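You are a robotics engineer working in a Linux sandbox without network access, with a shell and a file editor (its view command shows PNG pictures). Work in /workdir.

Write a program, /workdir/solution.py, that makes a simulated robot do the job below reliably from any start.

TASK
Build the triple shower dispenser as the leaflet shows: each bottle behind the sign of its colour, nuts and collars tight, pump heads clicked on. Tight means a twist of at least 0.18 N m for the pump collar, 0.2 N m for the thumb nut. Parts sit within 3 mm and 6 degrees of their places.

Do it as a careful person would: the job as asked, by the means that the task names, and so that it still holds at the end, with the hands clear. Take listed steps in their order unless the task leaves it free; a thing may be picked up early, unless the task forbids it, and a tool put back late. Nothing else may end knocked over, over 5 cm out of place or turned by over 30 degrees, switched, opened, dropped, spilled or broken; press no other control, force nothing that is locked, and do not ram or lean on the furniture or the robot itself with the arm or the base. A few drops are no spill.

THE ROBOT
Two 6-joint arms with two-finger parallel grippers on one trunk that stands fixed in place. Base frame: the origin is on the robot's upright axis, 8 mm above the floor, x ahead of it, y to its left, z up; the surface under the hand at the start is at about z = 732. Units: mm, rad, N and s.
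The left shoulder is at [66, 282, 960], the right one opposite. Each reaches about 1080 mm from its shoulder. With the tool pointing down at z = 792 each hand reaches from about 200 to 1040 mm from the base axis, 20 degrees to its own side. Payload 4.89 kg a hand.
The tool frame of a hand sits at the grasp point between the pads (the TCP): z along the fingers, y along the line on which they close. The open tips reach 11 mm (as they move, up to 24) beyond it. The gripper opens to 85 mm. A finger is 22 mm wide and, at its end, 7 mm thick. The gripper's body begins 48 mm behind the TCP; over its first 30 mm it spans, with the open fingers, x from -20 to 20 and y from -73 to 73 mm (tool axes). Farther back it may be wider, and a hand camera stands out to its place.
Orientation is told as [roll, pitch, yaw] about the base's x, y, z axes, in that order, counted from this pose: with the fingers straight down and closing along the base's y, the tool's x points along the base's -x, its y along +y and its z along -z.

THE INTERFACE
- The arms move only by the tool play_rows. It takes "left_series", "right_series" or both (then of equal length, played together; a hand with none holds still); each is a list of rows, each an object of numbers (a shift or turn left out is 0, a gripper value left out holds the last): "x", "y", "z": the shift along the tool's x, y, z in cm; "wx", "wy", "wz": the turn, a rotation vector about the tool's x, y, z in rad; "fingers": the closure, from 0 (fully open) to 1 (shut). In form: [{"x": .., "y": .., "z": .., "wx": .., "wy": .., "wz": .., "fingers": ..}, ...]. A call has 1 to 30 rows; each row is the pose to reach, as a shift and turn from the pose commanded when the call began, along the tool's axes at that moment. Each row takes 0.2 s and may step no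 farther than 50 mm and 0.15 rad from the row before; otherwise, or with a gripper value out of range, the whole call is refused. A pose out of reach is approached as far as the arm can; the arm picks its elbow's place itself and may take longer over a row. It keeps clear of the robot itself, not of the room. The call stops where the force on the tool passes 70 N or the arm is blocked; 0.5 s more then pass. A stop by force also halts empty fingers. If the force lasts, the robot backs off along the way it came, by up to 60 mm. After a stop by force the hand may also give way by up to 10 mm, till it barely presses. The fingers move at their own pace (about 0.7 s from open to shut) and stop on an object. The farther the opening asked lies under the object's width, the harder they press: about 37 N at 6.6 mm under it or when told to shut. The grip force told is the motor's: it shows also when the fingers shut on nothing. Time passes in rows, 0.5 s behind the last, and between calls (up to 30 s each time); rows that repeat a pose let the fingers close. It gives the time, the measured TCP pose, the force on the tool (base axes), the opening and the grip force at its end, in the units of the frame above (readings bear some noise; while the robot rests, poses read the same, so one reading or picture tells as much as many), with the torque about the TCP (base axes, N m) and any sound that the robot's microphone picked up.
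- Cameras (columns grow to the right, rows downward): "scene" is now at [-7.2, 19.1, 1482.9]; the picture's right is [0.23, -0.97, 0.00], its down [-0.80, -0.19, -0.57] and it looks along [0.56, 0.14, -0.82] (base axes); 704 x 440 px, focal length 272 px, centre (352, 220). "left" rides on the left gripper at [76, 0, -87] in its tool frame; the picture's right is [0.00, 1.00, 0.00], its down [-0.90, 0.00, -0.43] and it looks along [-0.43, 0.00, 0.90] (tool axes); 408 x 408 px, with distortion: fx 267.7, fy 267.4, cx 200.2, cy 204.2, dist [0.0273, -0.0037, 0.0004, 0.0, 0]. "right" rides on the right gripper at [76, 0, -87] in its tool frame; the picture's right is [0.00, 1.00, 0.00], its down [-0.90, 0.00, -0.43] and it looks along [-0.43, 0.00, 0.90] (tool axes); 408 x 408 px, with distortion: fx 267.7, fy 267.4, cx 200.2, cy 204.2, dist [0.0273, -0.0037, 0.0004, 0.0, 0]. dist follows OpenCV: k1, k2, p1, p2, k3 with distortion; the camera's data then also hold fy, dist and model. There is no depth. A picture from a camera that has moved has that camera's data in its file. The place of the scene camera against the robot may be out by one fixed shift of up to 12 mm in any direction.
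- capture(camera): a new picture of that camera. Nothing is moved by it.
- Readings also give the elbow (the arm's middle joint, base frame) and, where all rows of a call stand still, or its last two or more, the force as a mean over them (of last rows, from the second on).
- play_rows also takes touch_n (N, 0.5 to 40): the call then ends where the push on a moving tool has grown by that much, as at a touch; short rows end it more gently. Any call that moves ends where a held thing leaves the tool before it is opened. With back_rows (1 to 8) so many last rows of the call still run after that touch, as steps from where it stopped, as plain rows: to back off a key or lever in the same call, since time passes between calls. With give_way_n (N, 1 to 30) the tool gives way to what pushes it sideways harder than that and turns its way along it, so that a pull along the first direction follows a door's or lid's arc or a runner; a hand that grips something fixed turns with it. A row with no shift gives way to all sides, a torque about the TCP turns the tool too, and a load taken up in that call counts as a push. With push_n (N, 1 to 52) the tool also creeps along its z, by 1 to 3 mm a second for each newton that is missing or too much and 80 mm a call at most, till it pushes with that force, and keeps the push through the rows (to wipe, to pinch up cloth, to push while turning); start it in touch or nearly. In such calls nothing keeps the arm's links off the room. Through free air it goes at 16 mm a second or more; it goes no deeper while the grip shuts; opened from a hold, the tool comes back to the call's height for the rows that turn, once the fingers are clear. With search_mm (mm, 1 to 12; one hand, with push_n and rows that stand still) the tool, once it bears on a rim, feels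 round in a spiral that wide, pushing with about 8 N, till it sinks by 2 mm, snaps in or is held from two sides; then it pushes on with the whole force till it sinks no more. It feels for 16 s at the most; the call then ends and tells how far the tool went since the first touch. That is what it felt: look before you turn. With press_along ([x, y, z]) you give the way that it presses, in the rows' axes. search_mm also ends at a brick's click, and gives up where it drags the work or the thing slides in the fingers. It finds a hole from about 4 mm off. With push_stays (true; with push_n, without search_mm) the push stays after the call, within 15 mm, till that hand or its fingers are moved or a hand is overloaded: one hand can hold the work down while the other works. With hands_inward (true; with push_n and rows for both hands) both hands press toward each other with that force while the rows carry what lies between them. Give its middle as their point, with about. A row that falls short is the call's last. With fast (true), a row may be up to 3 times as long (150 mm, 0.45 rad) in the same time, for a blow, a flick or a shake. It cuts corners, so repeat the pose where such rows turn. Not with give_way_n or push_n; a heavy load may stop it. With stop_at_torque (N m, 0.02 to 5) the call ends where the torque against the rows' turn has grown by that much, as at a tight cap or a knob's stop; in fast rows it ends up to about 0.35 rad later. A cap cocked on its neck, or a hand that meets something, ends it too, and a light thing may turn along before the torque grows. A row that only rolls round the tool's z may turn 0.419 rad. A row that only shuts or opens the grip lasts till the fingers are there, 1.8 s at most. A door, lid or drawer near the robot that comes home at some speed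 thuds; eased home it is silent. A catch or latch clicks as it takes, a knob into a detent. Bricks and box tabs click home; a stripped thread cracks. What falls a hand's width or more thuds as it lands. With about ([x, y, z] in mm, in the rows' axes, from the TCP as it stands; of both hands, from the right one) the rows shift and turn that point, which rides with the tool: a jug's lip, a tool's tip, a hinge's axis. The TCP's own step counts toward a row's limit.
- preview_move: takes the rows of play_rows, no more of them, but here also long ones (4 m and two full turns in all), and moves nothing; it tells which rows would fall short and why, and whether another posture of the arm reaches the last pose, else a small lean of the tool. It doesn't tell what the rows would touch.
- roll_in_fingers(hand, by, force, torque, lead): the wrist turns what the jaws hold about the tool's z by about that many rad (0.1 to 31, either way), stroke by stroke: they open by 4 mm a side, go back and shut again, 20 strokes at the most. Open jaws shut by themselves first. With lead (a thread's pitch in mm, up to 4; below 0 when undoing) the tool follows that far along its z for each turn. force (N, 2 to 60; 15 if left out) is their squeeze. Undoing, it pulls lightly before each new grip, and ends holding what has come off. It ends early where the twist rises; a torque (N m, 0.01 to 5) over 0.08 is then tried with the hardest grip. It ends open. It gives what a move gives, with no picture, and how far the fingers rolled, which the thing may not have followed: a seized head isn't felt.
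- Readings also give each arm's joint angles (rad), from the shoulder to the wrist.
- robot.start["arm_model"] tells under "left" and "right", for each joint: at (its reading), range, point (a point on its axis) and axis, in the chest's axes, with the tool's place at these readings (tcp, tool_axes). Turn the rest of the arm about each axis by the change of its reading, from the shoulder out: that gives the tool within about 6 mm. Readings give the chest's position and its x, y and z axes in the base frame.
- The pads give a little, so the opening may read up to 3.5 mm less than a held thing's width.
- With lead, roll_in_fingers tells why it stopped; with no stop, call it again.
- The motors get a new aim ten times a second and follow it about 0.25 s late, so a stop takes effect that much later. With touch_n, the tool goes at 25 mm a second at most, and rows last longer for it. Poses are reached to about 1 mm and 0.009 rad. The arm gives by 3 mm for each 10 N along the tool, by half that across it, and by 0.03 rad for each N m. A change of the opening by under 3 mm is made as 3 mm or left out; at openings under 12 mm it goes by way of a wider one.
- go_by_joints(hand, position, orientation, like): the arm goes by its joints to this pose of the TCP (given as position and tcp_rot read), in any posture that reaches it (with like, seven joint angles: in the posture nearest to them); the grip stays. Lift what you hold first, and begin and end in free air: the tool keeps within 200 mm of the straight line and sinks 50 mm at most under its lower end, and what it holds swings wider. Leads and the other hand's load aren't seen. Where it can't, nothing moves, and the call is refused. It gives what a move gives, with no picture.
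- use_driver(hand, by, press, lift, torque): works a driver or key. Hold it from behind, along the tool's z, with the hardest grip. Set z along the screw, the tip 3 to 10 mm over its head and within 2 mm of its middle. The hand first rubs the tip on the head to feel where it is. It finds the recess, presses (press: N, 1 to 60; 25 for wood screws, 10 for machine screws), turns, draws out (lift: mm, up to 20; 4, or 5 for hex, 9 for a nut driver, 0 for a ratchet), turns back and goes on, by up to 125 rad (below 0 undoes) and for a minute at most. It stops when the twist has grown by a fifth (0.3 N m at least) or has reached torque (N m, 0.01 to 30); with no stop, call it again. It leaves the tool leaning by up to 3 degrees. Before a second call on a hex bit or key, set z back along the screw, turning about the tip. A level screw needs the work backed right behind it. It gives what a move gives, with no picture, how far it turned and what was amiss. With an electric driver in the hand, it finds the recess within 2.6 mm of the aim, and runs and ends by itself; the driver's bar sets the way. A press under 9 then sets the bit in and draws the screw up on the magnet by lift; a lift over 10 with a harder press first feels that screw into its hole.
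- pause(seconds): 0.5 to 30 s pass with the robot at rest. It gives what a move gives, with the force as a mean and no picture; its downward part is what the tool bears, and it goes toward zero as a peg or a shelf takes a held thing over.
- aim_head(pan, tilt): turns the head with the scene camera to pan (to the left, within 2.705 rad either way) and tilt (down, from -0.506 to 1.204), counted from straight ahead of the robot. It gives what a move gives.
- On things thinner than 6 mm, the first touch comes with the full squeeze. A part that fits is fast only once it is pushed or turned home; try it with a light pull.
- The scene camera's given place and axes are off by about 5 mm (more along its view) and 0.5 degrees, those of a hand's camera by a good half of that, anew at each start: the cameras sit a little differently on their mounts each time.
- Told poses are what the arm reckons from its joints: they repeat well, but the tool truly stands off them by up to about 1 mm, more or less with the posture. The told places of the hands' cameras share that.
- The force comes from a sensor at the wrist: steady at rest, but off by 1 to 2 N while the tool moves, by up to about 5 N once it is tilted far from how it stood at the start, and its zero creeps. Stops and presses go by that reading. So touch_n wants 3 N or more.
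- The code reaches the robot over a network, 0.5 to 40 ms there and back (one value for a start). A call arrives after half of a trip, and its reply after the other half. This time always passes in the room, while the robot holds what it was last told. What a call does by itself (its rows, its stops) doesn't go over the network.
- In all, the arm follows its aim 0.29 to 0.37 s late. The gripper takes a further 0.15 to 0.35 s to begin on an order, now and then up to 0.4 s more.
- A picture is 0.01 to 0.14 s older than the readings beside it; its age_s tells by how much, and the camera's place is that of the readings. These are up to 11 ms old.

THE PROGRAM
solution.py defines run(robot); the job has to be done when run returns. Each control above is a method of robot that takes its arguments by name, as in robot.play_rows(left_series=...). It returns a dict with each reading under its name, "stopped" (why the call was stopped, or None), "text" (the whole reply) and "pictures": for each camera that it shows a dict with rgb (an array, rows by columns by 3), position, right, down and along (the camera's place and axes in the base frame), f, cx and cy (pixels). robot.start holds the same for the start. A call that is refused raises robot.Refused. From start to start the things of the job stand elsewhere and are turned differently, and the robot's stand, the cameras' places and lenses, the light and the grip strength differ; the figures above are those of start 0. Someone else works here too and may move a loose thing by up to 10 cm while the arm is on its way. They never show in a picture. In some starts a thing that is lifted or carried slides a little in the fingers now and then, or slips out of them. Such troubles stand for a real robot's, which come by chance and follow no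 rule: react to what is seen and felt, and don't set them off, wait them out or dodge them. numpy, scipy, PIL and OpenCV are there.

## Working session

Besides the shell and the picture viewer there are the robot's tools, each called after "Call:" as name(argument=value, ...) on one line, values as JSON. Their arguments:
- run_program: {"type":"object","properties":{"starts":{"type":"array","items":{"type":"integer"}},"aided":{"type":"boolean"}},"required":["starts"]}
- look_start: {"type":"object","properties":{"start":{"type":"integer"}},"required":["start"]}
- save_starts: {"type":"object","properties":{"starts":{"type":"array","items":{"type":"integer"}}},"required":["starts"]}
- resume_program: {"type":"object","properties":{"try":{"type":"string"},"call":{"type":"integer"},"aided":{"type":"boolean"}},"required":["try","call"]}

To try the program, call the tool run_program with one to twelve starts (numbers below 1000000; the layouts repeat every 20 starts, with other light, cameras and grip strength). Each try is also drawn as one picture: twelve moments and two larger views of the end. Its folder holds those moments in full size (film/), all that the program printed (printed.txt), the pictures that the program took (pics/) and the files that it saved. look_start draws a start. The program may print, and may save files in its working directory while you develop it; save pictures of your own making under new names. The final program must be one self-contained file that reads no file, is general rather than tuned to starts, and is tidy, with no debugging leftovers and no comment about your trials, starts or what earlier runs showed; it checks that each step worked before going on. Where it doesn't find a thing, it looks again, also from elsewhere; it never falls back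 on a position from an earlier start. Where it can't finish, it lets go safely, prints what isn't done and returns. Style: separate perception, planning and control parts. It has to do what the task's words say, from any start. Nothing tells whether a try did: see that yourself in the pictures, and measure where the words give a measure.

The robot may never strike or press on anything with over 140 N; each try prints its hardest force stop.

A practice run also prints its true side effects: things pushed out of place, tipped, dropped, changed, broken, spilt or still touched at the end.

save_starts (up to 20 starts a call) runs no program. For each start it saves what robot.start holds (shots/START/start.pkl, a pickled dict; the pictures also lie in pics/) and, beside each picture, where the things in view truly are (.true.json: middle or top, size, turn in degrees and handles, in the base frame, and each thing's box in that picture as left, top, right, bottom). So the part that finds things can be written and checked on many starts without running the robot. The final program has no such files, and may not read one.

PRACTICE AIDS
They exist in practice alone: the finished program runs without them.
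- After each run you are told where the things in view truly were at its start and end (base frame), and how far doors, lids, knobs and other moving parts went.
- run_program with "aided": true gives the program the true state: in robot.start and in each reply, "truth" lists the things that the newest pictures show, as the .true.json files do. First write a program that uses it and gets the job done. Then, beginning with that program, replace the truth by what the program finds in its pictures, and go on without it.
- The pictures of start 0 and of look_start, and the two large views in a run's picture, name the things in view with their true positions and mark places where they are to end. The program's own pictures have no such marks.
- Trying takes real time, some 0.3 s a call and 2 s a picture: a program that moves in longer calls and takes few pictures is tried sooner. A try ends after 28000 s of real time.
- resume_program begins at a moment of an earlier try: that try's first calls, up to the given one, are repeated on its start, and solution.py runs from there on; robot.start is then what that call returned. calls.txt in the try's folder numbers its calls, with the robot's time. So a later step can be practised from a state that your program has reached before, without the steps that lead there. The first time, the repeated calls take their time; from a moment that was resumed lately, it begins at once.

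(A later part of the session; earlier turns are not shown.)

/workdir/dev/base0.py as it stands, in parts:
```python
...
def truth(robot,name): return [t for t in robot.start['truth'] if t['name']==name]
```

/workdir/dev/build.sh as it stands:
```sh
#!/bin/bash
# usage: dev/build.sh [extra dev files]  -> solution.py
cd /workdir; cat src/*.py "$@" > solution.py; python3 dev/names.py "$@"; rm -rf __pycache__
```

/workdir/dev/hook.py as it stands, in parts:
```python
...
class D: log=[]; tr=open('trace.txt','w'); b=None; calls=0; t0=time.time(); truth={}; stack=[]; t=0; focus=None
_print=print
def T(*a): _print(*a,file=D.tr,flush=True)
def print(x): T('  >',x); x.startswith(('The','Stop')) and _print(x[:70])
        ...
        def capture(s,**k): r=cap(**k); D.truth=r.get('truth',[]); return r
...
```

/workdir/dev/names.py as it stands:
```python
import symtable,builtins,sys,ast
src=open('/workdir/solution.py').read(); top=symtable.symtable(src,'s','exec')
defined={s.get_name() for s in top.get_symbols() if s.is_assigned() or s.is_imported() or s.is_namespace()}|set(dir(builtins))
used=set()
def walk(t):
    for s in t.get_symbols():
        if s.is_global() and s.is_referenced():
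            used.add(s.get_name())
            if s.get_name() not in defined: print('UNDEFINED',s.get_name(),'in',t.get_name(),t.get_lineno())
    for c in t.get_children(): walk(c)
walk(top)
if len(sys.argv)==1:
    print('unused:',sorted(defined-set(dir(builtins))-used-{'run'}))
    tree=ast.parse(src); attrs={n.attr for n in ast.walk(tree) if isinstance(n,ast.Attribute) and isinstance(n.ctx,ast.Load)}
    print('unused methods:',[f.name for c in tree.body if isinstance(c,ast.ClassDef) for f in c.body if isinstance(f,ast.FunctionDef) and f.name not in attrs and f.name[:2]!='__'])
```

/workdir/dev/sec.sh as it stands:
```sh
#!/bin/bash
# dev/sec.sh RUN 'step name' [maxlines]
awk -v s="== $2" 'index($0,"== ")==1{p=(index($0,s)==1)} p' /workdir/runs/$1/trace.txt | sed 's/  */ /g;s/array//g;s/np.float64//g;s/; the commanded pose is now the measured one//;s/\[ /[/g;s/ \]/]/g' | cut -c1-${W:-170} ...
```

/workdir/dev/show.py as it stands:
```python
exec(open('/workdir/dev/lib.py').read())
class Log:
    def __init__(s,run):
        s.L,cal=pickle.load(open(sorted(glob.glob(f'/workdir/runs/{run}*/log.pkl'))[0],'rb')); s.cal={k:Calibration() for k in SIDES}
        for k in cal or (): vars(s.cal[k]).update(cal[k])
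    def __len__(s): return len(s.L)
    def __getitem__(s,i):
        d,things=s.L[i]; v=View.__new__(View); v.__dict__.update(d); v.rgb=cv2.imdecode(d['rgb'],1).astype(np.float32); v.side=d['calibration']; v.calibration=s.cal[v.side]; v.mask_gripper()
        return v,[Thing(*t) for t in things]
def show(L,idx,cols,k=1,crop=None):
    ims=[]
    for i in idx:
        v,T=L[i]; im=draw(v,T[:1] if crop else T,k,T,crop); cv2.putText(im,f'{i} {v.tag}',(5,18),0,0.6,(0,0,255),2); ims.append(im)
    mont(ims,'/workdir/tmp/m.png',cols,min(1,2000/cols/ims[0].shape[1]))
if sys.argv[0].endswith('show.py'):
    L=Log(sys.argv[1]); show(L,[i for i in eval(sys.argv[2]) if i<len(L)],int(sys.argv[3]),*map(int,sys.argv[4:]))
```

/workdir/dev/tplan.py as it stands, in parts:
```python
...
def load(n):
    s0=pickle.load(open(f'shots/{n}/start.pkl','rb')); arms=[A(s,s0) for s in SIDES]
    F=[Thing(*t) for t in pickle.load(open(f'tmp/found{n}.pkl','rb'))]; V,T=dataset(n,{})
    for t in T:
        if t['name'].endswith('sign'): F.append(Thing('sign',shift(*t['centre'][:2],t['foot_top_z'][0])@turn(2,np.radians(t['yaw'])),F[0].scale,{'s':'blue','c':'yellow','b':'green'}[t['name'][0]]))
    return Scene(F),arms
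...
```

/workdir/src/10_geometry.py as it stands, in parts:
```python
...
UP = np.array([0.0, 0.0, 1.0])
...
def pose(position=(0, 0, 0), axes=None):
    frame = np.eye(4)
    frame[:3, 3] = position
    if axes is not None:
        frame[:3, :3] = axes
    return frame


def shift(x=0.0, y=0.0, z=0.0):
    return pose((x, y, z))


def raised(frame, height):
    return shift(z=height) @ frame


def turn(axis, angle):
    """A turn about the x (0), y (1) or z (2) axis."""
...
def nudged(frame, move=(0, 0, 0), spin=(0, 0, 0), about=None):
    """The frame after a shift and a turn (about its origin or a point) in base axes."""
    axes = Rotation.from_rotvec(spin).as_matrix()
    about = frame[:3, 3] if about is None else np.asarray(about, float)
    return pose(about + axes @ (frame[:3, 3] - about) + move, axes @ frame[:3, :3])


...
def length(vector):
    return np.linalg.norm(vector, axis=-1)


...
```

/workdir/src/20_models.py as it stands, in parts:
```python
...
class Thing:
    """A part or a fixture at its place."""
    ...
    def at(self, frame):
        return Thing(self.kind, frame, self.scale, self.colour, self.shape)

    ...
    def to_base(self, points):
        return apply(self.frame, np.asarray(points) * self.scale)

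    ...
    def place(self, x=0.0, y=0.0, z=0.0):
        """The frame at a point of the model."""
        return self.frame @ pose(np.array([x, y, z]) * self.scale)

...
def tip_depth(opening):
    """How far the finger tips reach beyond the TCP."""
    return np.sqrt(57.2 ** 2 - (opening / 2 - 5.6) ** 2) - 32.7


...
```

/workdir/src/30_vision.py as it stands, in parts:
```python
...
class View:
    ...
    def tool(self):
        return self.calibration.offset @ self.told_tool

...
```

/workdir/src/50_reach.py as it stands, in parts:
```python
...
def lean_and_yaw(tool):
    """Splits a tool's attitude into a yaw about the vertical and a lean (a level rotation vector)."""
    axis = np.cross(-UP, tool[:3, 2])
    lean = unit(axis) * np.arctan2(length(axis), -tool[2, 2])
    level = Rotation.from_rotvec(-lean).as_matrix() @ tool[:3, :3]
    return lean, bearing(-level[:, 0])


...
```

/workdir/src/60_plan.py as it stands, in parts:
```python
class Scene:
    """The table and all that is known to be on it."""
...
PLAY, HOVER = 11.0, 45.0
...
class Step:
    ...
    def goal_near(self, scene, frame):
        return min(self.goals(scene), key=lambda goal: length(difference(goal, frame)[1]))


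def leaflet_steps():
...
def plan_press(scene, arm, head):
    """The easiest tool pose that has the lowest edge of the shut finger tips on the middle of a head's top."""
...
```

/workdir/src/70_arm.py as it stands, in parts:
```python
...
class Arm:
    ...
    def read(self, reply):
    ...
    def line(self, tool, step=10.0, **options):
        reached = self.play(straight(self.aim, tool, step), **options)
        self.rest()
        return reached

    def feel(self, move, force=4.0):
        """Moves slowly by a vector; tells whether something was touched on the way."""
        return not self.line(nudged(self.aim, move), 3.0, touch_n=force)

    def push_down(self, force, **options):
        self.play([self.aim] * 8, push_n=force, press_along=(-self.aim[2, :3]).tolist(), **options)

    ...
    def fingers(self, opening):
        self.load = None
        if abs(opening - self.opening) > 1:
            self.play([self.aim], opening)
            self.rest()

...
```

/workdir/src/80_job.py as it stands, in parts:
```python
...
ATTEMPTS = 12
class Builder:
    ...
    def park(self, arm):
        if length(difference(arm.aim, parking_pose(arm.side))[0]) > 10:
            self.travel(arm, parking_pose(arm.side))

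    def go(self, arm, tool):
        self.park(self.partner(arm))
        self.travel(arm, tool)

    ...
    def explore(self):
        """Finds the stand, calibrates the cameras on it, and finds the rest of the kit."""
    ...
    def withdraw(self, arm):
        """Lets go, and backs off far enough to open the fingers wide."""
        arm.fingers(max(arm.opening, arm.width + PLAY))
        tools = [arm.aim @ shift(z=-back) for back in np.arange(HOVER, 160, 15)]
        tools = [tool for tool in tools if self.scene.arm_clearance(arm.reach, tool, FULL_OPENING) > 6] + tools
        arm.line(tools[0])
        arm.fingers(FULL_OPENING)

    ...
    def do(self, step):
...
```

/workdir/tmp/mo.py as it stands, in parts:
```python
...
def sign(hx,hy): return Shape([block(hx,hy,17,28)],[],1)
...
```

View /workdir/runs/021_start2/film.png

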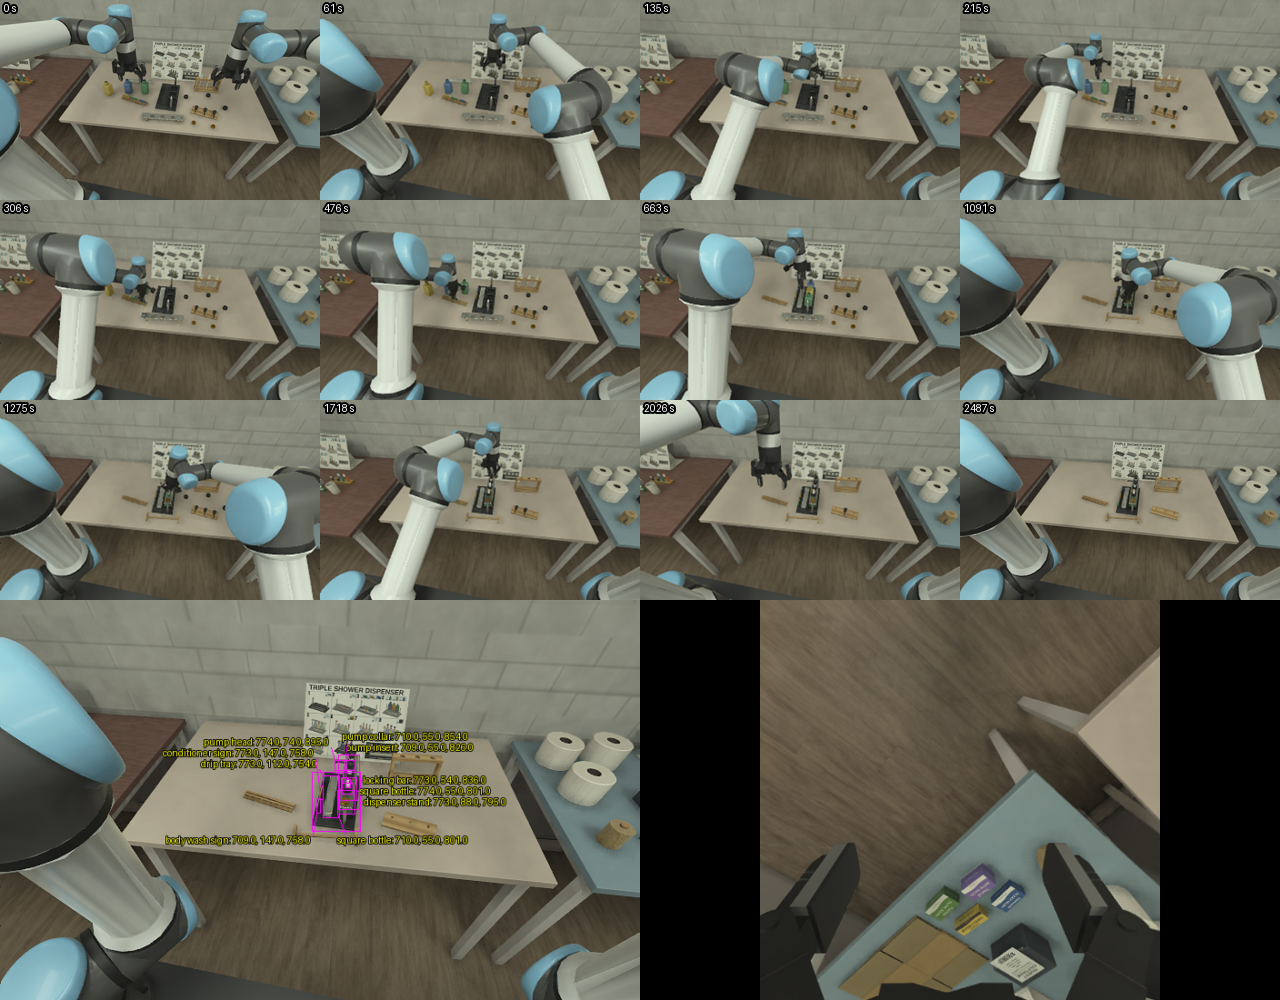

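```bash
cd /workdir && dev/sec.sh 021_start2 'middle head' 110; grep -h -B4 'heard: snap' runs/019*/trace.txt | grep push | sed 's/  */ /g' | cut -c1-110 | head -40
```

```text
== middle head view 142 call 787 t 1729 real 1597
 pick left at [714.9 -100.7 7.3] up 0 cost 0.0 tilt 0 lift 30 
 sight [-0.6 0.5 0.7] [0. 0. -0.1] like 0.86 0.88
 held 22.8/22.4 t1754.6
 hold 0.89 [0. -0.1 0.4] [0.1 0.5 0.1] true [0.6 -0.8 1.]
 hold 0.83 [0.4 0.3 0.5] [-0. -0.3 0.1] true [0.3 -0.4 1.]
 stand 0.72 [0. 0.2 0.] [-0. 0. 0.1]
 lower False [0.1 -0.2 9.4] [0.3 0. 0.2] [0.5 -0.7 0.1]
 push (8,) {'search_mm': 3} [0.2 0.3 -3.1] [-0.3 -0.2 1.3] [-0.3 -1.3 7.3] 
 push (12,) {} [0.2 -0.2 -0.3] [0. -0.5 -0.1] [-0.1 -0.3 13.6] 
 push (20,) {} [0.2 0. -0.1] [0. -0.1 -0.] [-1.3 0.7 20.4] 
 push (30,) {} [0.1 0.1 -0.1] [0.1 -0.2 -0.] [-1.8 0.8 29.8] 
 push (40,) {} [0.8 0.1 -0.3] [-0.1 -0.2 -0.] [-2.2 1.6 39.9] 
 push (50,) {} [0. -0.2 -1.8] [-0.2 -0.2 0.1] [-2.8 3. 49.5] 
 !! the head did not click in press [view 146 call 831]
 > middle head: the head did not click
 search head [('0.78', ([773.5, 85.9, 145.7]), 0)]
 pick left at [773.5 85.9 145.7] up 1 cost 0.0 tilt 0 lift 30 
 sight [0.2 0.3 0.5] [-0. 0. 0.4] like 0.77 0.77
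 !! the head does not come free in pick [view 151 call 862]
 > middle head: the head does not come free
 hold 0.79 [1.9 0.1 0.6] [0.2 -6. 0.9] true [-1. 0.3 7.5]
 lower False [0.4 -0.4 17.9] [-0. 0.1 0.2] [0.4 -1.3 -16.1]
 search head [('0.57', ([808.4, 146.5, 11.3]), 0)]
 search head [('0.50', ([786.2, 134. , 17.3]), 93), ('0.49', ([709.5, 139.4, 110.2]), 93)]
 > middle head: no grasp takes the head to its place
 search head [('0.54', ([738.6, 142.4, 14.9]), 7)]
 search head [('0.58', ([738.6, 142.7, 14.7]), 9), ('0.53', ([808.8, 145.9, 14.1]), 13)]
 search head [('0.48', ([863.9, 24.5, 65.3]), 16)]
 search head [('0.35', ([885.2, 25. , 11.9]), 0)]
 search head [('0.58', ([1010.4, -1.9, 33.1]), 24), ('0.58', ([706.5, 147.3, 147.2]), 94)]
 !! the head was not found in find [view 174 call 947]
 > middle head: the head was not found
 pick left at [704.1 -157.3 6.5] up 0 cost 0.0 tilt 0 lift 30 
 sight [-0.7 0.5 1.3] [0. 0. 0.1] like 0.86 0.87
 held 22.8/22.4 t2108.0
 hold 0.88 [0.2 -0.1 0.4] [-0.2 0.4 0.4] true [1. 0. 1.4]
 hold 0.77 [0. 0.1 0.7] [-0.1 0.3 -0.] true [-0.6 0.1 1.1]
 !! the stand is not where it was in track_stand [view 178 call 969]
 > middle head: the stand is not where it was
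 hold 0.89 [0.1 -0. 0.2] [-0.2 0.5 0.5] true [0.6 0.2 1.2]
 lower True [-0.6 0.8 0.] [0. 0.2 -0.] [0.4 -0.8 0.7]
 stand 0.71 [0. 0. 0.] [0. 0. -0.]
 search head [('0.87', ([702.7, -156.5, 7.9]), 0)]
 pick left at [702.7 -156.5 7.9] up 0 cost 0.0 tilt 0 lift 30 
 sight [-0.1 0.2 0.5] [0. 0. -0.2] like 0.87 0.89
 held 22.8/22.4 t2230.7
 hold 0.88 [-0.1 0. 1.] [-0.1 0.3 -0.2] true [0.6 -0.7 1.8]
 hold 0.72 [-0.2 0.6 -1.2] [0.3 5.2 -1.] true [-0.6 0.2 2.]
 stand 0.70 [-0.2 -0.1 0.] [-0. -0. 0.1]
 lower False [0.1 0.6 28.1] [0.2 -0.4 -0.2] [1.7 -1.1 3.5]
 push (8,) {'search_mm': 3} [0.2 -2.4 0.1] [0.2 0.3 -0.6] [0.2 0.6 8.] 
 hold 0.73 [-0.2 -0.1 -0.] [-0.2 2.1 -0.2] true [-0.8 -0.1 1.7]
 stand 0.69 [0. -0.1 0.] [-0. 0. 0.]
 lower False [-0.1 -1.1 27.5] [-0.5 0.1 -0.] [1.4 -1. 2.9]
 push (8,) {'search_mm': 3} [2. -0.1 -0.5] [0.2 0.2 -0.6] [-0.4 -0.1 7.4] 
 hold 0.65 [-0.5 0.4 -2.6] [-0.1 8.8 -1.3] SLID true [-0.7 -0.1 1.5]
 stand 0.69 [0. 0.2 0.] [-0. 0. 0.]
 lower False [0.9 -0.7 28.8] [0.3 -0.1 0.3] [1.5 -1.1 3.8]
 push (8,) {'search_mm': 3} [2.1 0. -0.4] [-0.1 0. -0.4] [0.3 -0.4 7.7] 
 !! the head does not go in in insert [view 196 call 1062]
 > middle head: the head does not go in
 hold 0.80 [-2.9 -0.6 1.6] [0.9 5.3 0.5] SLID true [-1.4 -1.5 4.5]
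 lower True [0.1 -0.4 0.] [-0. 0.2 0.1] [1.3 -0.1 1.2]
 search head [('0.87', ([703.6, -157.2, 7.6]), 0)]
 pick left at [703.6 -157.2 7.6] up 0 cost 0.0 tilt 0 lift 30 
 sight [-0.1 0.1 0.] [0. 0. 0.] like 0.85 0.88
 held 22.8/22.4 t2385.7
 hold 0.89 [0.4 0.2 -0.8] [0.1 0.2 0.1] true [1.1 -0.8 -0.5]
 hold 0.68 [3. -0. -2.9] [0. -2.6 0.1] true [-0.5 -0.3 -0.]
 stand 0.70 [0.2 0. 0.] [0. -0. -0.]
 lower False [-0.4 0.3 25.6] [0.2 0. 0.3] [0.7 -0.6 3.2]
 push (8,) {'search_mm': 3} [1.1 1.9 0.4] [-0.5 -0.1 -1.1] [-0.7 -2.3 8.8] 
 hold 0.74 [0. -0.1 -0.9] [-0.1 1.5 0.2] true [-0.1 0.2 0.4]
 stand 0.71 [-0.2 0. 0.] [-0. -0. 0.]
 lower False [0.6 1. 25.4] [0.2 -0. 0.1] [0.4 -1.2 2.9]
 push (8,) {'search_mm': 3} [1.6 -1.1 0.2] [0.2 0.2 -0.2] [-0.4 0.4 7.8] 
 hold 0.63 [-0.1 0.4 -3.6] [-0.1 7. -0.8] SLID true [0.1 -0.1 0.1]
 stand 0.69 [0.1 -0.3 0.] [-0. -0. -0.]
 lower False [1.3 -0.3 28.] [-0.1 -0.2 0.4] [1.1 -1.1 2.5]
 push (8,) {'search_mm': 3} [2.3 -0.3 -0.2] [-0.2 0.1 -1.2] [-0.9 -0.3 8.1] 
 !! the head does not go in in insert [view 206 call 1132]
 > middle head: the head does not go in
 !! the middle head could not be fitted in do [view 206 call 1132]
 > Stopped, as the middle head could not be fitted. Not done: middle head, right head.
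 !! the left arm fell short in travel [view 206 call 1134]
 > The hands are not parked, as the left arm fell short.
END t 2487 real 2719 calls 1143
 push (12,) {} [ 0.3 0.7 -3.3] [ 0.1 -0.2 0. ] [-1.1 -0.5 11.4] 
 push (20,) {} [-0.2 -0.2 -4.6] [ 0.1 -0.1 0. ] [-0.8 -1.1 18.3] heard: snap
 push (12,) {} [ 0.1 0.3 -0.5] [ 0.1 -0.2 -0.1] [ 0.3 -1. 11.1] 
 push (20,) {} [ 0. -0.3 -0.1] [ 0.2 -0.1 0.1] [-0.2 -0.7 19.8] 
 push (30,) {} [ 0.7 0.7 -1.1] [-0.3 -0.1 -0.1] [-1. -2.4 29.4] 
 push (40,) {} [-0.1 -0.2 -5.8] [ 0.1 -0. 0. ] [-0.9 -0.9 33. ] heard: snap
 push (12,) {} [ 0. 0.6 -2.4] [ 0. -0.2 0.1] [-0.3 -0.9 12.4] 
 push (20,) {} [ 0.6 0.2 -4.7] [ 0.1 -0. 0. ] [-2. -2.6 21.7] heard: snap
 push (12,) {} [ 0.2 0.5 -3.4] [ 0.1 -0.2 -0.1] [-0.2 -0.6 12.5] 
 push (20,) {} [-0.3 0.1 -5. ] [ 0.1 -0.1 0. ] [-1.5 -1.9 20.8] heard: snap
 push (12,) {} [ 0.9 0.4 -2.5] [ 0.1 -0.1 -0. ] [-1.4 -0.7 12.3] 
 push (20,) {} [-0.6 -0.1 -4. ] [ 0. -0.2 -0. ] [-1.7 -1.3 18.9] heard: snap
 push (12,) {} [ 0.3 0.6 -3.4] [-0. -0.1 -0. ] [-1.6 -1. 11.5] 
 push (20,) {} [ 0.1 -0.1 -5.2] [ 0. -0.2 0.1] [-1.4 -0.6 18.8] heard: snap
 push (12,) {} [ 0.1 0.2 -2.4] [ 0. -0.3 0. ] [-0.3 -0.7 12.4] 
 push (20,) {} [ 0.7 0. -3. ] [0. 0. 0.] [-1.2 0. 14.9] 
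 push (30,) {} [ 0. -0.1 -3.2] [-0. -0.2 0. ] [-2.3 0.4 28.7] heard: snap
 push (12,) {} [ 0.7 0.1 -2.9] [ 0. -0.2 0.1] [-1.2 -1.1 11.9] 
 push (20,) {} [-0.3 0. -1.7] [-0.1 -0.2 -0.1] [-1.2 -0.3 19.2] 
 push (30,) {} [ 0.6 -0.1 -4.7] [ 0. -0.1 0. ] [-3.2 -0.1 29.6] heard: snap
 push (12,) {} [ 0.7 0.1 -3.1] [-0.1 -0.2 -0. ] [-1.5 -0.4 12.3] 
 push (20,) {} [-0.3 -0.4 -1.4] [ 0. -0.2 -0. ] [-1.1 0.9 20.2] 
 push (30,) {} [ 0. 0. -4.7] [-0.1 -0.1 0. ] [-1.8 -0.2 27.8] heard: snap
```

```bash
cd /workdir && ls runs/021_start2/ && grep -n push_n runs/021_start2/calls.txt | cut -c1-60 | head -16; sed -n '828,832p' runs/021_start2/calls.txt | cut -c1-250; python3 - <<'E'
import pickle
for t in pickle.load(open('/workdir/runs/019_start7/truth.pkl','rb')):
    if 'head' in t['name'] or 'insert' in t['name'] or 'stand' in t['name']: print(t)
E
```

```text
calls.txt
film
film.png
log.pkl
pics
printed.txt
solution.py
trace.txt
truth.pkl
828 1808.5 s play_rows
829 1810.8 s play_rows
830 1813.1 s play_rows
831 1814.1 s pause
832 1815.8 s play_rows
{'name': 'dispenser stand', 'centre': [580.0, 215.0, 808.0], 'size': [267.0, 137.0, 118.0], 'yaw': -169.0, 'tilt': 0, 'foot_top_z': [749.0, 868.0]}
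{'name': 'pump insert', 'centre': [648.0, 195.0, 840.0], 'size': [23.0, 23.0, 128.0], 'yaw': -73.0, 'tilt': 0, 'foot_top_z': [776.0, 904.0]}
{'name': 'pump insert', 'centre': [587.0, 184.0, 840.0], 'size': [23.0, 23.0, 128.0], 'yaw': -79.0, 'tilt': 0, 'foot_top_z': [776.0, 904.0]}
{'name': 'pump insert', 'centre': [525.0, 171.0, 840.0], 'size': [23.0, 23.0, 128.0], 'yaw': -90.0, 'tilt': 0, 'foot_top_z': [776.0, 904.0]}
{'name': 'pump head', 'centre': [583.0, 203.0, 903.0], 'size': [23.0, 63.0, 22.0], 'yaw': -170.0, 'tilt': 0, 'foot_top_z': [892.0, 914.0]}
{'name': 'pump head', 'centre': [644.0, 215.0, 903.0], 'size': [23.0, 63.0, 22.0], 'yaw': -169.0, 'tilt': 0, 'foot_top_z': [892.0, 914.0]}
```

```bash
cd /workdir && cat dev/lib.py dev/multi.py; python3 - <<'E'
import pickle
log,cal=pickle.load(open('/workdir/runs/021_start2/log.pkl','rb'))
for i in (141,147,148,149,150,153,154,155):
    print(i,[(t['name'][5:],t['centre'],t.get('tilt'),t['foot_top_z']) for t in log[i][0]['truth'] if 'head' in t['name']])
E
```

```text
import os; os.environ['OPENBLAS_NUM_THREADS']='1'
import pickle,sys,glob,time,json,copy
sys.path.insert(0,'/workdir/dev'); from mont import mont
for f in sorted(glob.glob('/workdir/src/*.py')): exec(compile(open(f).read(),f,'exec'))
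np.set_printoptions(suppress=True,precision=2,linewidth=160)
def dataset(n,mounts):
    L=pickle.load(open(glob.glob(f'/workdir/runs/00[89]_start{n}/log.pkl')[0],'rb')); V=[]; T=[]
    for e in L:
        v=View(e['pic'],e['tool'],e['opening'],mounts.setdefault(e['side'],Calibration())); v.side=e['side']; v.name=e['name']; V.append(v)
        for t in e['truth']:
            if not any(u['name']==t['name'] and length(np.subtract(u['centre'],t['centre']))<8 for u in T): T.append(t)
    return V,T
def draw(view,things,k=2,others=(),crop=None,gam=0.7,masked=True):
    im=cv2.resize((255*(view.rgb/255)**gam).astype(np.uint8)[...,::-1],None,fx=k,fy=k,interpolation=cv2.INTER_CUBIC)
    for c in cv2.findContours(view.clear,cv2.RETR_LIST,cv2.CHAIN_APPROX_NONE)[0]: cv2.polylines(im,[c*k+k//2],True,(255,128,0))
    px=[]
    for t in things:
        o=Outline(t,view,others,masked); px.append(o.pixels)
        for p,r in zip(o.pixels,o.rim):
            q=np.round((p+.5)*k-.5).astype(int); cv2.circle(im,tuple(q.tolist()),0,(0,0,255) if r else (0,255,0),-1)
    if crop:
        c=((px[0].min(0)+px[0].max(0))/2 if len(px[0]) else np.array([204,204])); c=np.clip(c,crop,408-crop).astype(int)
        im=im[(c[1]-crop)*k:(c[1]+crop)*k,(c[0]-crop)*k:(c[0]+crop)*k]
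    return im[::-1,::-1].copy()
def ortho(views,z,things=(),cell=2.0,low=(200,-550),high=(1150,750),label=''):
    xs=np.arange(high[0],low[0],-cell); ys=np.arange(high[1],low[1],-cell)
    P=np.stack(np.broadcast_arrays(xs[:,None],ys,z),-1); im=np.zeros(P.shape,np.float32); best=np.full(P.shape[:2],1e9)
    for v in views:
        px,d=v.project(P); c=length(P-v.eye)+1e9*~(v.sees(px)&(d>30)); m=c<best; im[m]=(sample(v.rgb,px)/v.white*190)[m]; best[m]=c[m]
    im=np.clip(im,0,255).astype(np.uint8)[...,::-1].copy()
    for t in things:
        v=min(views,key=lambda v:length(t.pivot-v.eye)+1e9*(not v.sees(v.project(t.pivot)[0])))
        o=Outline(t,v)
        if len(o.pixels):
            for p in v.on_level(o.pixels[o.rim],z): cv2.circle(im,(int((high[1]-p[1])/cell),int((high[0]-p[0])/cell)),0,(0,0,255),-1)
    cv2.putText(im,label,(5,22),0,0.8,(255,0,0),2)
    return im
import sys; args=sys.argv[1:]; sys.argv=['x']
exec(open('/workdir/dev/show.py').read())
# usage: multi.py "run:i,j run:k" cols k crop
ims=[]; k=int(args[2]); crop=int(args[3]) if len(args)>3 else None
for spec in args[0].split():
    r,idx=spec.split(':'); L=Log(r+'/..'*0 if False else r)
    for i in eval('['+idx+']'):
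        v,T=L[i]; im=draw(v,T[:1] if crop else T,k,T,crop); cv2.putText(im,f'{r[-7:]} {i} {v.tag}',(5,18),0,0.6,(0,0,255),2); ims.append(im)
cols=int(args[1]); mont(ims,'/workdir/tmp/m.png',cols,min(1,1800/cols/ims[0].shape[1]))
141 [('head', [694.0, -97.0, 756.0], 0, [744.0, 767.0]), ('head', [684.0, -153.0, 756.0], 0, [744.0, 767.0])]
147 [('head', [772.0, 106.0, 894.0], 2, [882.0, 906.0]), ('head', [684.0, -153.0, 756.0], 0, [744.0, 767.0])]
148 [('head', [772.0, 106.0, 894.0], 2, [882.0, 906.0]), ('head', [684.0, -153.0, 756.0], 0, [744.0, 767.0])]
149 [('head', [772.0, 106.0, 894.0], 2, [882.0, 906.0]), ('head', [684.0, -153.0, 756.0], 0, [744.0, 767.0])]
150 [('head', [772.0, 106.0, 894.0], 2, [882.0, 906.0]), ('head', [684.0, -153.0, 756.0], 0, [744.0, 767.0])]
153 [('head', [773.0, 75.0, 896.0], 3, [883.0, 909.0]), ('head', [684.0, -153.0, 756.0], 0, [744.0, 767.0])]
154 [('head', [773.0, 75.0, 896.0], 3, [883.0, 909.0]), ('head', [684.0, -153.0, 756.0], 0, [744.0, 767.0])]
155 [('head', [773.0, 75.0, 896.0], 3, [883.0, 909.0]), ('head', [684.0, -153.0, 756.0], 0, [744.0, 767.0])]
```

```bash
cd /workdir && cat > dev/state.py <<'E'

# ---- save / restore state (dev)
def save_state(b,steps,name):
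    sc=b.scene
    pickle.dump(dict(things=[(t.kind,t.frame,t.scale,t.colour) for t in sc.things],fitted={steps.index(k):sc.things.index(v) for k,v in sc.fitted.items()},area=sc.area,
        arms=[(vars(a.calibration),a.told_aim) for a in b.arms]),open(name,'wb')); _print('state',name,'call',D.calls)
def load_state(robot,steps,name):
    d=pickle.load(open(name,'rb')); b=Builder(robot); b.scene=sc=Scene([Thing(*t) for t in d['things']]); sc.area=d['area']
    sc.fitted={steps[k]:sc.things[v] for k,v in d['fitted'].items()}
    for a,(c,aim) in zip(b.arms,d['arms']): vars(a.calibration).update(c); a.told_aim=aim
    D.b=b; return b
E
cat > dev/x_prep.py <<'E'

def _run(robot):
    b,steps=Builder(robot),leaflet_steps(); b.explore()
    for s in steps:
        if s.kind in('bottle','insert'): b.do(s)
    for a in b.arms: b.park(a)
    save_state(b,steps,'state.pkl')
def judge(r): pass
E
dev/build.sh dev/hook.py dev/state.py dev/x_prep.py
```

```text
(no output)
```

Call:
run_program(starts=[2,1], aided=true)

```text
start 2: the program ran to its end; ended at 751 s after 341 calls; force stops 0; side effects: none; picture: runs/022_start2/film.png
truly, at the start (base frame, mm): dispenser stand middle [806.0, 96.0, 795.0], turned 179.0 degrees; drip tray middle [936.0, 341.0, 745.0], turned -84.0 degrees; square bottle middle [805.0, 389.0, 792.0], turned -96.0 degrees; shampoo sign middle [708.0, 259.0, 754.0], turned -102.0 degrees; pump insert middle [928.0, -119.0, 808.0], turned -85.0 degrees; square bottle middle [758.0, 521.0, 792.0], turned -111.0 degrees; conditioner sign middle [735.0, 386.0, 754.0], turned -102.0 degrees; pump insert middle [932.0, -171.0, 808.0], turned -85.0 degrees; square bottle middle [822.0, 271.0, 792.0], turned -93.0 degrees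; body wash sign middle [722.0, 322.0, 754.0], turned -102.0 degrees; pump insert middle [936.0, -224.0, 808.0], turned -85.0 degrees; locking bar middle [604.0, 105.0, 752.0], turned -84.0 degrees; pump collar middle [818.0, -28.0, 743.0], turned 92.0 degrees; pump head middle [694.0, -97.0, 756.0], turned -101.0 degrees; pump collar middle [863.0, -185.0, 743.0], turned 81.0 degrees; pump head middle [684.0, -153.0, 756.0], turned -101.0 degrees
truly, at the end (base frame, mm): dispenser stand middle [806.0, 96.0, 795.0], turned 179.0 degrees; drip tray middle [936.0, 341.0, 745.0], turned -84.0 degrees; square bottle middle [870.0, 62.0, 801.0], turned -91.0 degrees; shampoo sign middle [708.0, 259.0, 754.0], turned -102.0 degrees; pump insert middle [928.0, -119.0, 808.0], turned -85.0 degrees; square bottle middle [806.0, 62.0, 801.0], turned 179.0 degrees; conditioner sign middle [735.0, 386.0, 754.0], turned -102.0 degrees; pump insert middle [932.0, -171.0, 808.0], turned -85.0 degrees; square bottle middle [742.0, 64.0, 801.0], turned -91.0 degrees; body wash sign middle [722.0, 322.0, 754.0], turned -102.0 degrees; pump insert middle [936.0, -224.0, 808.0], turned -85.0 degrees; locking bar middle [604.0, 105.0, 752.0], turned -84.0 degrees; pump collar middle [818.0, -28.0, 743.0], turned 92.0 degrees; pump head middle [694.0, -97.0, 756.0], turned -101.0 degrees; pump collar middle [863.0, -185.0, 743.0], turned 81.0 degrees; pump head middle [684.0, -153.0, 756.0], turned -101.0 degrees
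Traceback (most recent call last):
  File "solution.py", line 1874, in run
    _run(R())
    ~~~~^^^^^
  File "solution.py", line 1894, in _run
    if s.kind in('bottle','insert'): b.do(s)
                                     ~~~~^^^
  File "solution.py", line 1809, in g
    try: r=f(*a,**k)
           ~^^^^^^^^
  File "solution.py", line 1771, in do
    raise Trouble(f"the {step} could not be fitted")
<run_path>.Trouble: the left insert could not be fitted

start 1: the program ran to its end; ended at 447 s after 276 calls; force stops 0; side effects: none; picture: runs/022_start1/film.png
truly, at the start (base frame, mm): dispenser stand middle [487.0, 96.0, 810.0], turned 173.0 degrees; drip tray middle [292.0, 391.0, 759.0], turned 101.0 degrees; square bottle middle [618.0, 271.0, 807.0], turned -109.0 degrees; shampoo sign middle [417.0, 290.0, 769.0], turned -93.0 degrees; pump insert middle [572.0, -155.0, 824.0], turned -106.0 degrees; square bottle middle [617.0, 432.0, 807.0], turned -76.0 degrees; conditioner sign middle [424.0, 424.0, 769.0], turned -93.0 degrees; pump insert middle [557.0, -207.0, 824.0], turned -106.0 degrees; square bottle middle [515.0, 273.0, 807.0], turned -92.0 degrees; body wash sign middle [420.0, 357.0, 769.0], turned -93.0 degrees; pump insert middle [541.0, -259.0, 824.0], turned -106.0 degrees; locking bar middle [281.0, 23.0, 766.0], turned -96.0 degrees; pump collar middle [475.0, -52.0, 757.0], turned -100.0 degrees; pump head middle [362.0, -221.0, 771.0], turned -100.0 degrees; pump collar middle [465.0, -192.0, 757.0], turned 96.0 degrees; pump head middle [352.0, -275.0, 771.0], turned -100.0 degrees
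truly, at the end (base frame, mm): dispenser stand middle [487.0, 96.0, 810.0], turned 173.0 degrees; drip tray middle [292.0, 391.0, 759.0], turned 101.0 degrees; square bottle middle [548.0, 55.0, 817.0], turned -97.0 degrees; shampoo sign middle [417.0, 290.0, 769.0], turned -93.0 degrees; pump insert middle [418.0, 71.0, 843.0], turned -82.0 degrees; square bottle middle [483.0, 63.0, 817.0], turned -97.0 degrees; conditioner sign middle [424.0, 424.0, 769.0], turned -93.0 degrees; pump insert middle [484.0, 64.0, 843.0], turned -83.0 degrees; square bottle middle [418.0, 70.0, 817.0], turned -97.0 degrees; body wash sign middle [420.0, 357.0, 769.0], turned -93.0 degrees; pump insert middle [549.0, 55.0, 843.0], turned -67.0 degrees; locking bar middle [281.0, 23.0, 766.0], turned -96.0 degrees; pump collar middle [475.0, -52.0, 757.0], turned -100.0 degrees; pump head middle [362.0, -221.0, 771.0], turned -100.0 degrees; pump collar middle [465.0, -192.0, 757.0], turned 96.0 degrees; pump head middle [352.0, -275.0, 771.0], turned -100.0 degrees
state state.pkl call 278
```

```bash
cd /workdir && dev/sec.sh 022_start2 'left insert' 5; dev/sec.sh 021_start2 'left insert' 4; tail -2 runs/022_start1/calls.txt
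cat > dev/x_head.py <<'E'

def report(robot,arm,seat,tag):
    t=min([t for t in robot.capture(camera=arm.side)['truth'] if 'head' in t['name']]+[dict(centre=[0,0,0],tilt=-1,foot_top_z=[0,0])],key=lambda t:length(t['centre']-seat[:3,3]))
    tq=np.array(arm.reply[arm.side+'_torque'])-D.tq0; f=arm.force
    T('      ',tag,'tcp',arm.tool[:3,3]-seat[:3,3],'lean',np.degrees(lean_and_yaw(arm.tool)[0][:2]),'contact',1000*np.array([-tq[1],tq[0]])/max(f[2],3)-24*f[:2]/max(f[2],3),'true',t['tilt'],'%.0f'%(t['foot_top_z'][0]-seat[2,3]))
def press(self, arm, step, part):
    mode=MODES[int(np.sign(step.place[0]))+1]; T('MODE',mode)
    seat = step.goal_near(self.scene, part.frame)
    if mode!='grip':
        self.withdraw(arm)
        home = plan_press(self.scene, arm, part.at(seat))
        if mode!='flat':
            top=part.at(seat).to_base(part.shape.corners.max(0)*UP)
            home=pose(top,home[:3,:3])@turn(0,mode[0])@turn(1,mode[1])
            home=home@shift(mode[2]*np.sign(home[2,0]),mode[3]*np.sign(home[2,1]),-tip_depth(0))
        self.go(arm, raised(home, HOVER)); arm.fingers(0); arm.line(raised(home, step.entry + 3))
        D.tq0=np.array(arm.reply[arm.side+'_torque']); report(arm.robot,arm,seat,'free')
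        arm.feel(-UP * (step.entry + 4))
    else: D.tq0=np.array(arm.reply[arm.side+'_torque'])
    for force in (8, 14, 20, 26, 32, 40, 50):
        arm.push_down(force); report(arm.robot,arm,seat,force)
        if arm.heard: break
    part.frame = seat
    if mode!='grip': arm.line(raised(arm.aim, 10))
    else: arm.load=None
Builder.press=press; ATTEMPTS=1
MODES=['flat',(0,0.06,0,0),'grip']
def _run(robot):
    steps=leaflet_steps(); b=load_state(robot,steps,'/workdir/runs/022_start1/state.pkl')
    for s in steps[-3:]:
        try: b.do(s)
        except Trouble: pass
def judge(r): pass
E
dev/build.sh dev/hook.py dev/state.py dev/x_head.py
```

```text
== left insert view 36 call 168 t 258 real 169
 search insert [('0.33', ([486.3, 621. , 1.5]), 84)]
 search insert [('0.37', ([488.3, 617.6, -12.5]), 76), ('0.34', ([498.2, 445. , -10.7]), 81)]
 search insert [('0.45', ([740.3, -82.1, 2.2]), 84)]
 search insert [('0.33', ([745.1, -638.7, 2.2]), 84)]
== left insert view 100 call 523 t 1125 real 926
 pick right at [927.2 -118.7 9.8] up 0 cost 0.0 tilt 15 lift 110 
 sight [1. -0.1 -2.1] [0. 0. -0.] like 0.80 0.76
 held 13.9/14.5 t1150.0
275 446.0 s play_rows
276 447.0 s pause
```

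Call:
resume_program(try="022_start1", call=276, aided=true)

```text
start 1: the program ran to its end; ended at 447 s after 0 calls; force stops 0; side effects: none; picture: runs/023_start1/film.png
truly, at the start (base frame, mm): dispenser stand middle [487.0, 96.0, 810.0], turned 173.0 degrees; drip tray middle [292.0, 391.0, 759.0], turned 101.0 degrees; square bottle middle [618.0, 271.0, 807.0], turned -109.0 degrees; shampoo sign middle [417.0, 290.0, 769.0], turned -93.0 degrees; pump insert middle [572.0, -155.0, 824.0], turned -106.0 degrees; square bottle middle [617.0, 432.0, 807.0], turned -76.0 degrees; conditioner sign middle [424.0, 424.0, 769.0], turned -93.0 degrees; pump insert middle [557.0, -207.0, 824.0], turned -106.0 degrees; square bottle middle [515.0, 273.0, 807.0], turned -92.0 degrees; body wash sign middle [420.0, 357.0, 769.0], turned -93.0 degrees; pump insert middle [541.0, -259.0, 824.0], turned -106.0 degrees; locking bar middle [281.0, 23.0, 766.0], turned -96.0 degrees; pump collar middle [475.0, -52.0, 757.0], turned -100.0 degrees; pump head middle [362.0, -221.0, 771.0], turned -100.0 degrees; pump collar middle [465.0, -192.0, 757.0], turned 96.0 degrees; pump head middle [352.0, -275.0, 771.0], turned -100.0 degrees
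truly, at the end (base frame, mm): dispenser stand middle [487.0, 96.0, 810.0], turned 173.0 degrees; drip tray middle [292.0, 391.0, 759.0], turned 101.0 degrees; square bottle middle [548.0, 55.0, 817.0], turned -97.0 degrees; shampoo sign middle [417.0, 290.0, 769.0], turned -93.0 degrees; pump insert middle [418.0, 71.0, 843.0], turned -82.0 degrees; square bottle middle [483.0, 63.0, 817.0], turned -97.0 degrees; conditioner sign middle [424.0, 424.0, 769.0], turned -93.0 degrees; pump insert middle [484.0, 64.0, 843.0], turned -83.0 degrees; square bottle middle [418.0, 70.0, 817.0], turned -97.0 degrees; body wash sign middle [420.0, 357.0, 769.0], turned -93.0 degrees; pump insert middle [549.0, 55.0, 843.0], turned -67.0 degrees; locking bar middle [281.0, 23.0, 766.0], turned -96.0 degrees; pump collar middle [475.0, -52.0, 757.0], turned -100.0 degrees; pump head middle [362.0, -221.0, 771.0], turned -100.0 degrees; pump collar middle [465.0, -192.0, 757.0], turned 96.0 degrees; pump head middle [352.0, -275.0, 771.0], turned -100.0 degrees
t, frame, goals, 10) if stops else plan_fitting(scene, arms, part, frame, step)
                                                                        ~~~~~~~~~~~~^^^^^^^^^^^^^^^^^^^^^^^^^^^^^^^^
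  File "solution.py", line 1238, in plan_fitting
    return plan_move(scene, arms, part, frame, step.goals(scene), step.entry * part.scale, keep_face, step.kind in THREADS)
                                               ~~~~~~~~~~^^^^^^^
  File "solution.py", line 1210, in goals
    host = scene.fitted[self.host]
           ~~~~~~~~~~~~^^^^^^^^^^^
KeyError: <<run_path>.Step object at 0x7f8b04289630>
```

```bash
cd /workdir && sed -i 's/        try: b.do(s)/        s.host=steps[steps.index(s)-6]\n        try: b.do(s)/' dev/x_head.py && dev/build.sh dev/hook.py dev/state.py dev/x_head.py; cat dev/show.py | head -30
```

```text
exec(open('/workdir/dev/lib.py').read())
class Log:
    def __init__(s,run):
        s.L,cal=pickle.load(open(sorted(glob.glob(f'/workdir/runs/{run}*/log.pkl'))[0],'rb')); s.cal={k:Calibration() for k in SIDES}
        for k in cal or (): vars(s.cal[k]).update(cal[k])
    def __len__(s): return len(s.L)
    def __getitem__(s,i):
        d,things=s.L[i]; v=View.__new__(View); v.__dict__.update(d); v.rgb=cv2.imdecode(d['rgb'],1).astype(np.float32); v.side=d['calibration']; v.calibration=s.cal[v.side]; v.mask_gripper()
        return v,[Thing(*t) for t in things]
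def show(L,idx,cols,k=1,crop=None):
    ims=[]
    for i in idx:
        v,T=L[i]; im=draw(v,T[:1] if crop else T,k,T,crop); cv2.putText(im,f'{i} {v.tag}',(5,18),0,0.6,(0,0,255),2); ims.append(im)
    mont(ims,'/workdir/tmp/m.png',cols,min(1,2000/cols/ims[0].shape[1]))
if sys.argv[0].endswith('show.py'):
    L=Log(sys.argv[1]); show(L,[i for i in eval(sys.argv[2]) if i<len(L)],int(sys.argv[3]),*map(int,sys.argv[4:]))
```

Call:
resume_program(try="022_start1", call=276, aided=true)

```text
start 1: the program ran to its end; ended at 656 s after 162 calls; force stops 0; side effects: none; picture: runs/024_start1/film.png
truly, at the start (base frame, mm): dispenser stand middle [487.0, 96.0, 810.0], turned 173.0 degrees; drip tray middle [292.0, 391.0, 759.0], turned 101.0 degrees; square bottle middle [618.0, 271.0, 807.0], turned -109.0 degrees; shampoo sign middle [417.0, 290.0, 769.0], turned -93.0 degrees; pump insert middle [572.0, -155.0, 824.0], turned -106.0 degrees; square bottle middle [617.0, 432.0, 807.0], turned -76.0 degrees; conditioner sign middle [424.0, 424.0, 769.0], turned -93.0 degrees; pump insert middle [557.0, -207.0, 824.0], turned -106.0 degrees; square bottle middle [515.0, 273.0, 807.0], turned -92.0 degrees; body wash sign middle [420.0, 357.0, 769.0], turned -93.0 degrees; pump insert middle [541.0, -259.0, 824.0], turned -106.0 degrees; locking bar middle [281.0, 23.0, 766.0], turned -96.0 degrees; pump collar middle [475.0, -52.0, 757.0], turned -100.0 degrees; pump head middle [362.0, -221.0, 771.0], turned -100.0 degrees; pump collar middle [465.0, -192.0, 757.0], turned 96.0 degrees; pump head middle [352.0, -275.0, 771.0], turned -100.0 degrees
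truly, at the end (base frame, mm): dispenser stand middle [487.0, 96.0, 810.0], turned 173.0 degrees; drip tray middle [292.0, 391.0, 759.0], turned 101.0 degrees; square bottle middle [548.0, 55.0, 817.0], turned -97.0 degrees; shampoo sign middle [417.0, 290.0, 769.0], turned -93.0 degrees; pump insert middle [419.0, 71.0, 843.0], turned -82.0 degrees; square bottle middle [484.0, 64.0, 817.0], turned -97.0 degrees; conditioner sign middle [424.0, 424.0, 769.0], turned -93.0 degrees; pump insert middle [484.0, 64.0, 843.0], turned -82.0 degrees; square bottle middle [419.0, 71.0, 817.0], turned -97.0 degrees; body wash sign middle [420.0, 357.0, 769.0], turned -93.0 degrees; pump insert middle [548.0, 56.0, 843.0], turned -67.0 degrees; locking bar middle [281.0, 23.0, 766.0], turned -96.0 degrees; pump collar middle [475.0, -52.0, 757.0], turned -100.0 degrees; pump head middle [551.0, 76.0, 908.0], turned 172.0 degrees; pump collar middle [465.0, -192.0, 757.0], turned 96.0 degrees; pump head middle [422.0, 91.0, 908.0], turned 172.0 degrees
```

```bash
cd /workdir && dev/sec.sh 024_start1 '' 100 | grep -v -E 'hold|stand|pick|sight|held|push \([0-9]+,\) \{\}'
```

```text
== left head view 0 call 2 t 447 real 0
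 lower True [-0. 0.5 7.9] [0.1 0.1 -0.] [-0.7 -0.1 0.3]
MODE flat
 free tcp [0.1 -0.7 63.1] lean [0.2 0.1] contact [0.8 -1.6] true 0 8
 8 tcp [0.3 -0.1 52.5] lean [0.2 -0.] contact [1. 2.1] true 0 6
 14 tcp [0.6 0.3 50.9] lean [0.3 -0.1] contact [-4.9 5.2] true 0 4
 ~ t506.2 | heard snap open 0.0 [548.7 55.1 943.3] [-0.4 0.1 18.6]
 20 tcp [0.5 0.1 45.9] lean [0.4 -0.3] contact [-2.2 -3.9] true 1 -1
 verify 0.85 [-0.4 0.7 -0.8] [0. 0. -0.6]
== middle head view 6 call 55 t 520 real 63
 lower True [-0.3 -0.1 8.3] [0. 0.1 -0.] [-0.8 -0.2 0.2]
MODE (0, 0.06, 0, 0)
 free tcp [-0.1 -1.8 62.2] lean [3.2 -0.5] contact [4. 4.8] true 0 -1
 8 tcp [0.4 -1.8 52.5] lean [3.2 -0.6] contact [-8.7 -7.2] true 0 -1
 14 tcp [0.1 -1.7 52.3] lean [3.3 -0.7] contact [-8.2 0.2] true 0 -1
 20 tcp [0.5 -1.4 52.2] lean [3.3 -0.8] contact [-5.9 -1.] true 0 -1
 26 tcp [1. -1.3 52.2] lean [3.5 -0.8] contact [-4.9 0.2] true 0 -1
 32 tcp [1.4 -1.3 51.6] lean [3.5 -1.] contact [-5.1 0.5] true 0 -1
 40 tcp [1.2 -1.3 49.5] lean [3.6 -1.1] contact [-3.5 -1.2] true 0 -1
 ~ t588.5 | heard snap open 0.0 [485. 63. 942.5] [-2.9 -6.4 50.2]
 50 tcp [1.7 -0.3 45.1] lean [3.8 -1.3] contact [-3.6 1.5] true 0 -1
 verify 0.65 [0.2 0.3 -1.6] [3.4 -0.6 0.9]
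== right head view 12 call 112 t 604 real 151
 lower True [0.5 0.2 8.2] [-0.1 0.1 0.] [-0.5 0.3 0.1]
MODE grip
 8 tcp [1. 0.3 39.5] lean [0.1 -0.] contact [0.6 15.6] true 0 5
 14 tcp [0.7 0.3 37.6] lean [0.2 -0.2] contact [6. 10.3] true 0 3
 ~ t643.9 | heard snap open 23.5 [419.4 70.3 931.1] [-1.2 -1. 19.9]
 20 tcp [1.1 0.2 33.7] lean [0.3 -0.2] contact [-0.6 6.7] true 0 -1
 verify 0.81 [0.5 0.4 -0.5] [0. 0. -0.6]
END t 656 real 202 calls 149
```

```bash
cd /workdir && python3 - <<'E'
s=open('dev/x_head.py').read()
s=s.replace("MODES=['flat',(0,0.06,0,0),'grip']","MODES=[(0,0.1,9,0),(0.1,0.1,9,5),'grip']")
s=s.replace("    else: D.tq0=np.array(arm.reply[arm.side+'_torque'])","    else: D.tq0=np.array(arm.reply[arm.side+'_torque']); arm.line(nudged(arm.aim,(0,0,0),(0.03,0.03,0),part.position))")
open('dev/x_head.py','w').write(s)
E
dev/build.sh dev/hook.py dev/state.py dev/x_head.py
```

```text
(no output)
```

Call:
resume_program(try="022_start1", call=276, aided=true)

```text
start 1: the program ran to its end; ended at 656 s after 162 calls; force stops 0; side effects: none; picture: runs/025_start1/film.png
truly, at the start (base frame, mm): dispenser stand middle [487.0, 96.0, 810.0], turned 173.0 degrees; drip tray middle [292.0, 391.0, 759.0], turned 101.0 degrees; square bottle middle [618.0, 271.0, 807.0], turned -109.0 degrees; shampoo sign middle [417.0, 290.0, 769.0], turned -93.0 degrees; pump insert middle [572.0, -155.0, 824.0], turned -106.0 degrees; square bottle middle [617.0, 432.0, 807.0], turned -76.0 degrees; conditioner sign middle [424.0, 424.0, 769.0], turned -93.0 degrees; pump insert middle [557.0, -207.0, 824.0], turned -106.0 degrees; square bottle middle [515.0, 273.0, 807.0], turned -92.0 degrees; body wash sign middle [420.0, 357.0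, 769.0], turned -93.0 degrees; pump insert middle [541.0, -259.0, 824.0], turned -106.0 degrees; locking bar middle [281.0, 23.0, 766.0], turned -96.0 degrees; pump collar middle [475.0, -52.0, 757.0], turned -100.0 degrees; pump head middle [362.0, -221.0, 771.0], turned -100.0 degrees; pump collar middle [465.0, -192.0, 757.0], turned 96.0 degrees; pump head middle [352.0, -275.0, 771.0], turned -100.0 degrees
truly, at the end (base frame, mm): dispenser stand middle [487.0, 96.0, 810.0], turned 173.0 degrees; drip tray middle [292.0, 391.0, 759.0], turned 101.0 degrees; square bottle middle [548.0, 55.0, 817.0], turned -97.0 degrees; shampoo sign middle [417.0, 290.0, 769.0], turned -93.0 degrees; pump insert middle [419.0, 71.0, 843.0], turned -83.0 degrees; square bottle middle [483.0, 64.0, 817.0], turned -97.0 degrees; conditioner sign middle [424.0, 424.0, 769.0], turned -93.0 degrees; pump insert middle [482.0, 64.0, 843.0], turned -80.0 degrees; square bottle middle [419.0, 71.0, 817.0], turned -97.0 degrees; body wash sign middle [420.0, 357.0, 769.0], turned -93.0 degrees; pump insert middle [549.0, 56.0, 843.0], turned -66.0 degrees; locking bar middle [281.0, 23.0, 766.0], turned -96.0 degrees; pump collar middle [475.0, -52.0, 757.0], turned -100.0 degrees; pump head middle [552.0, 76.0, 908.0], turned 173.0 degrees; pump collar middle [465.0, -192.0, 757.0], turned 96.0 degrees; pump head middle [422.0, 91.0, 909.0], turned 173.0 degrees
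```

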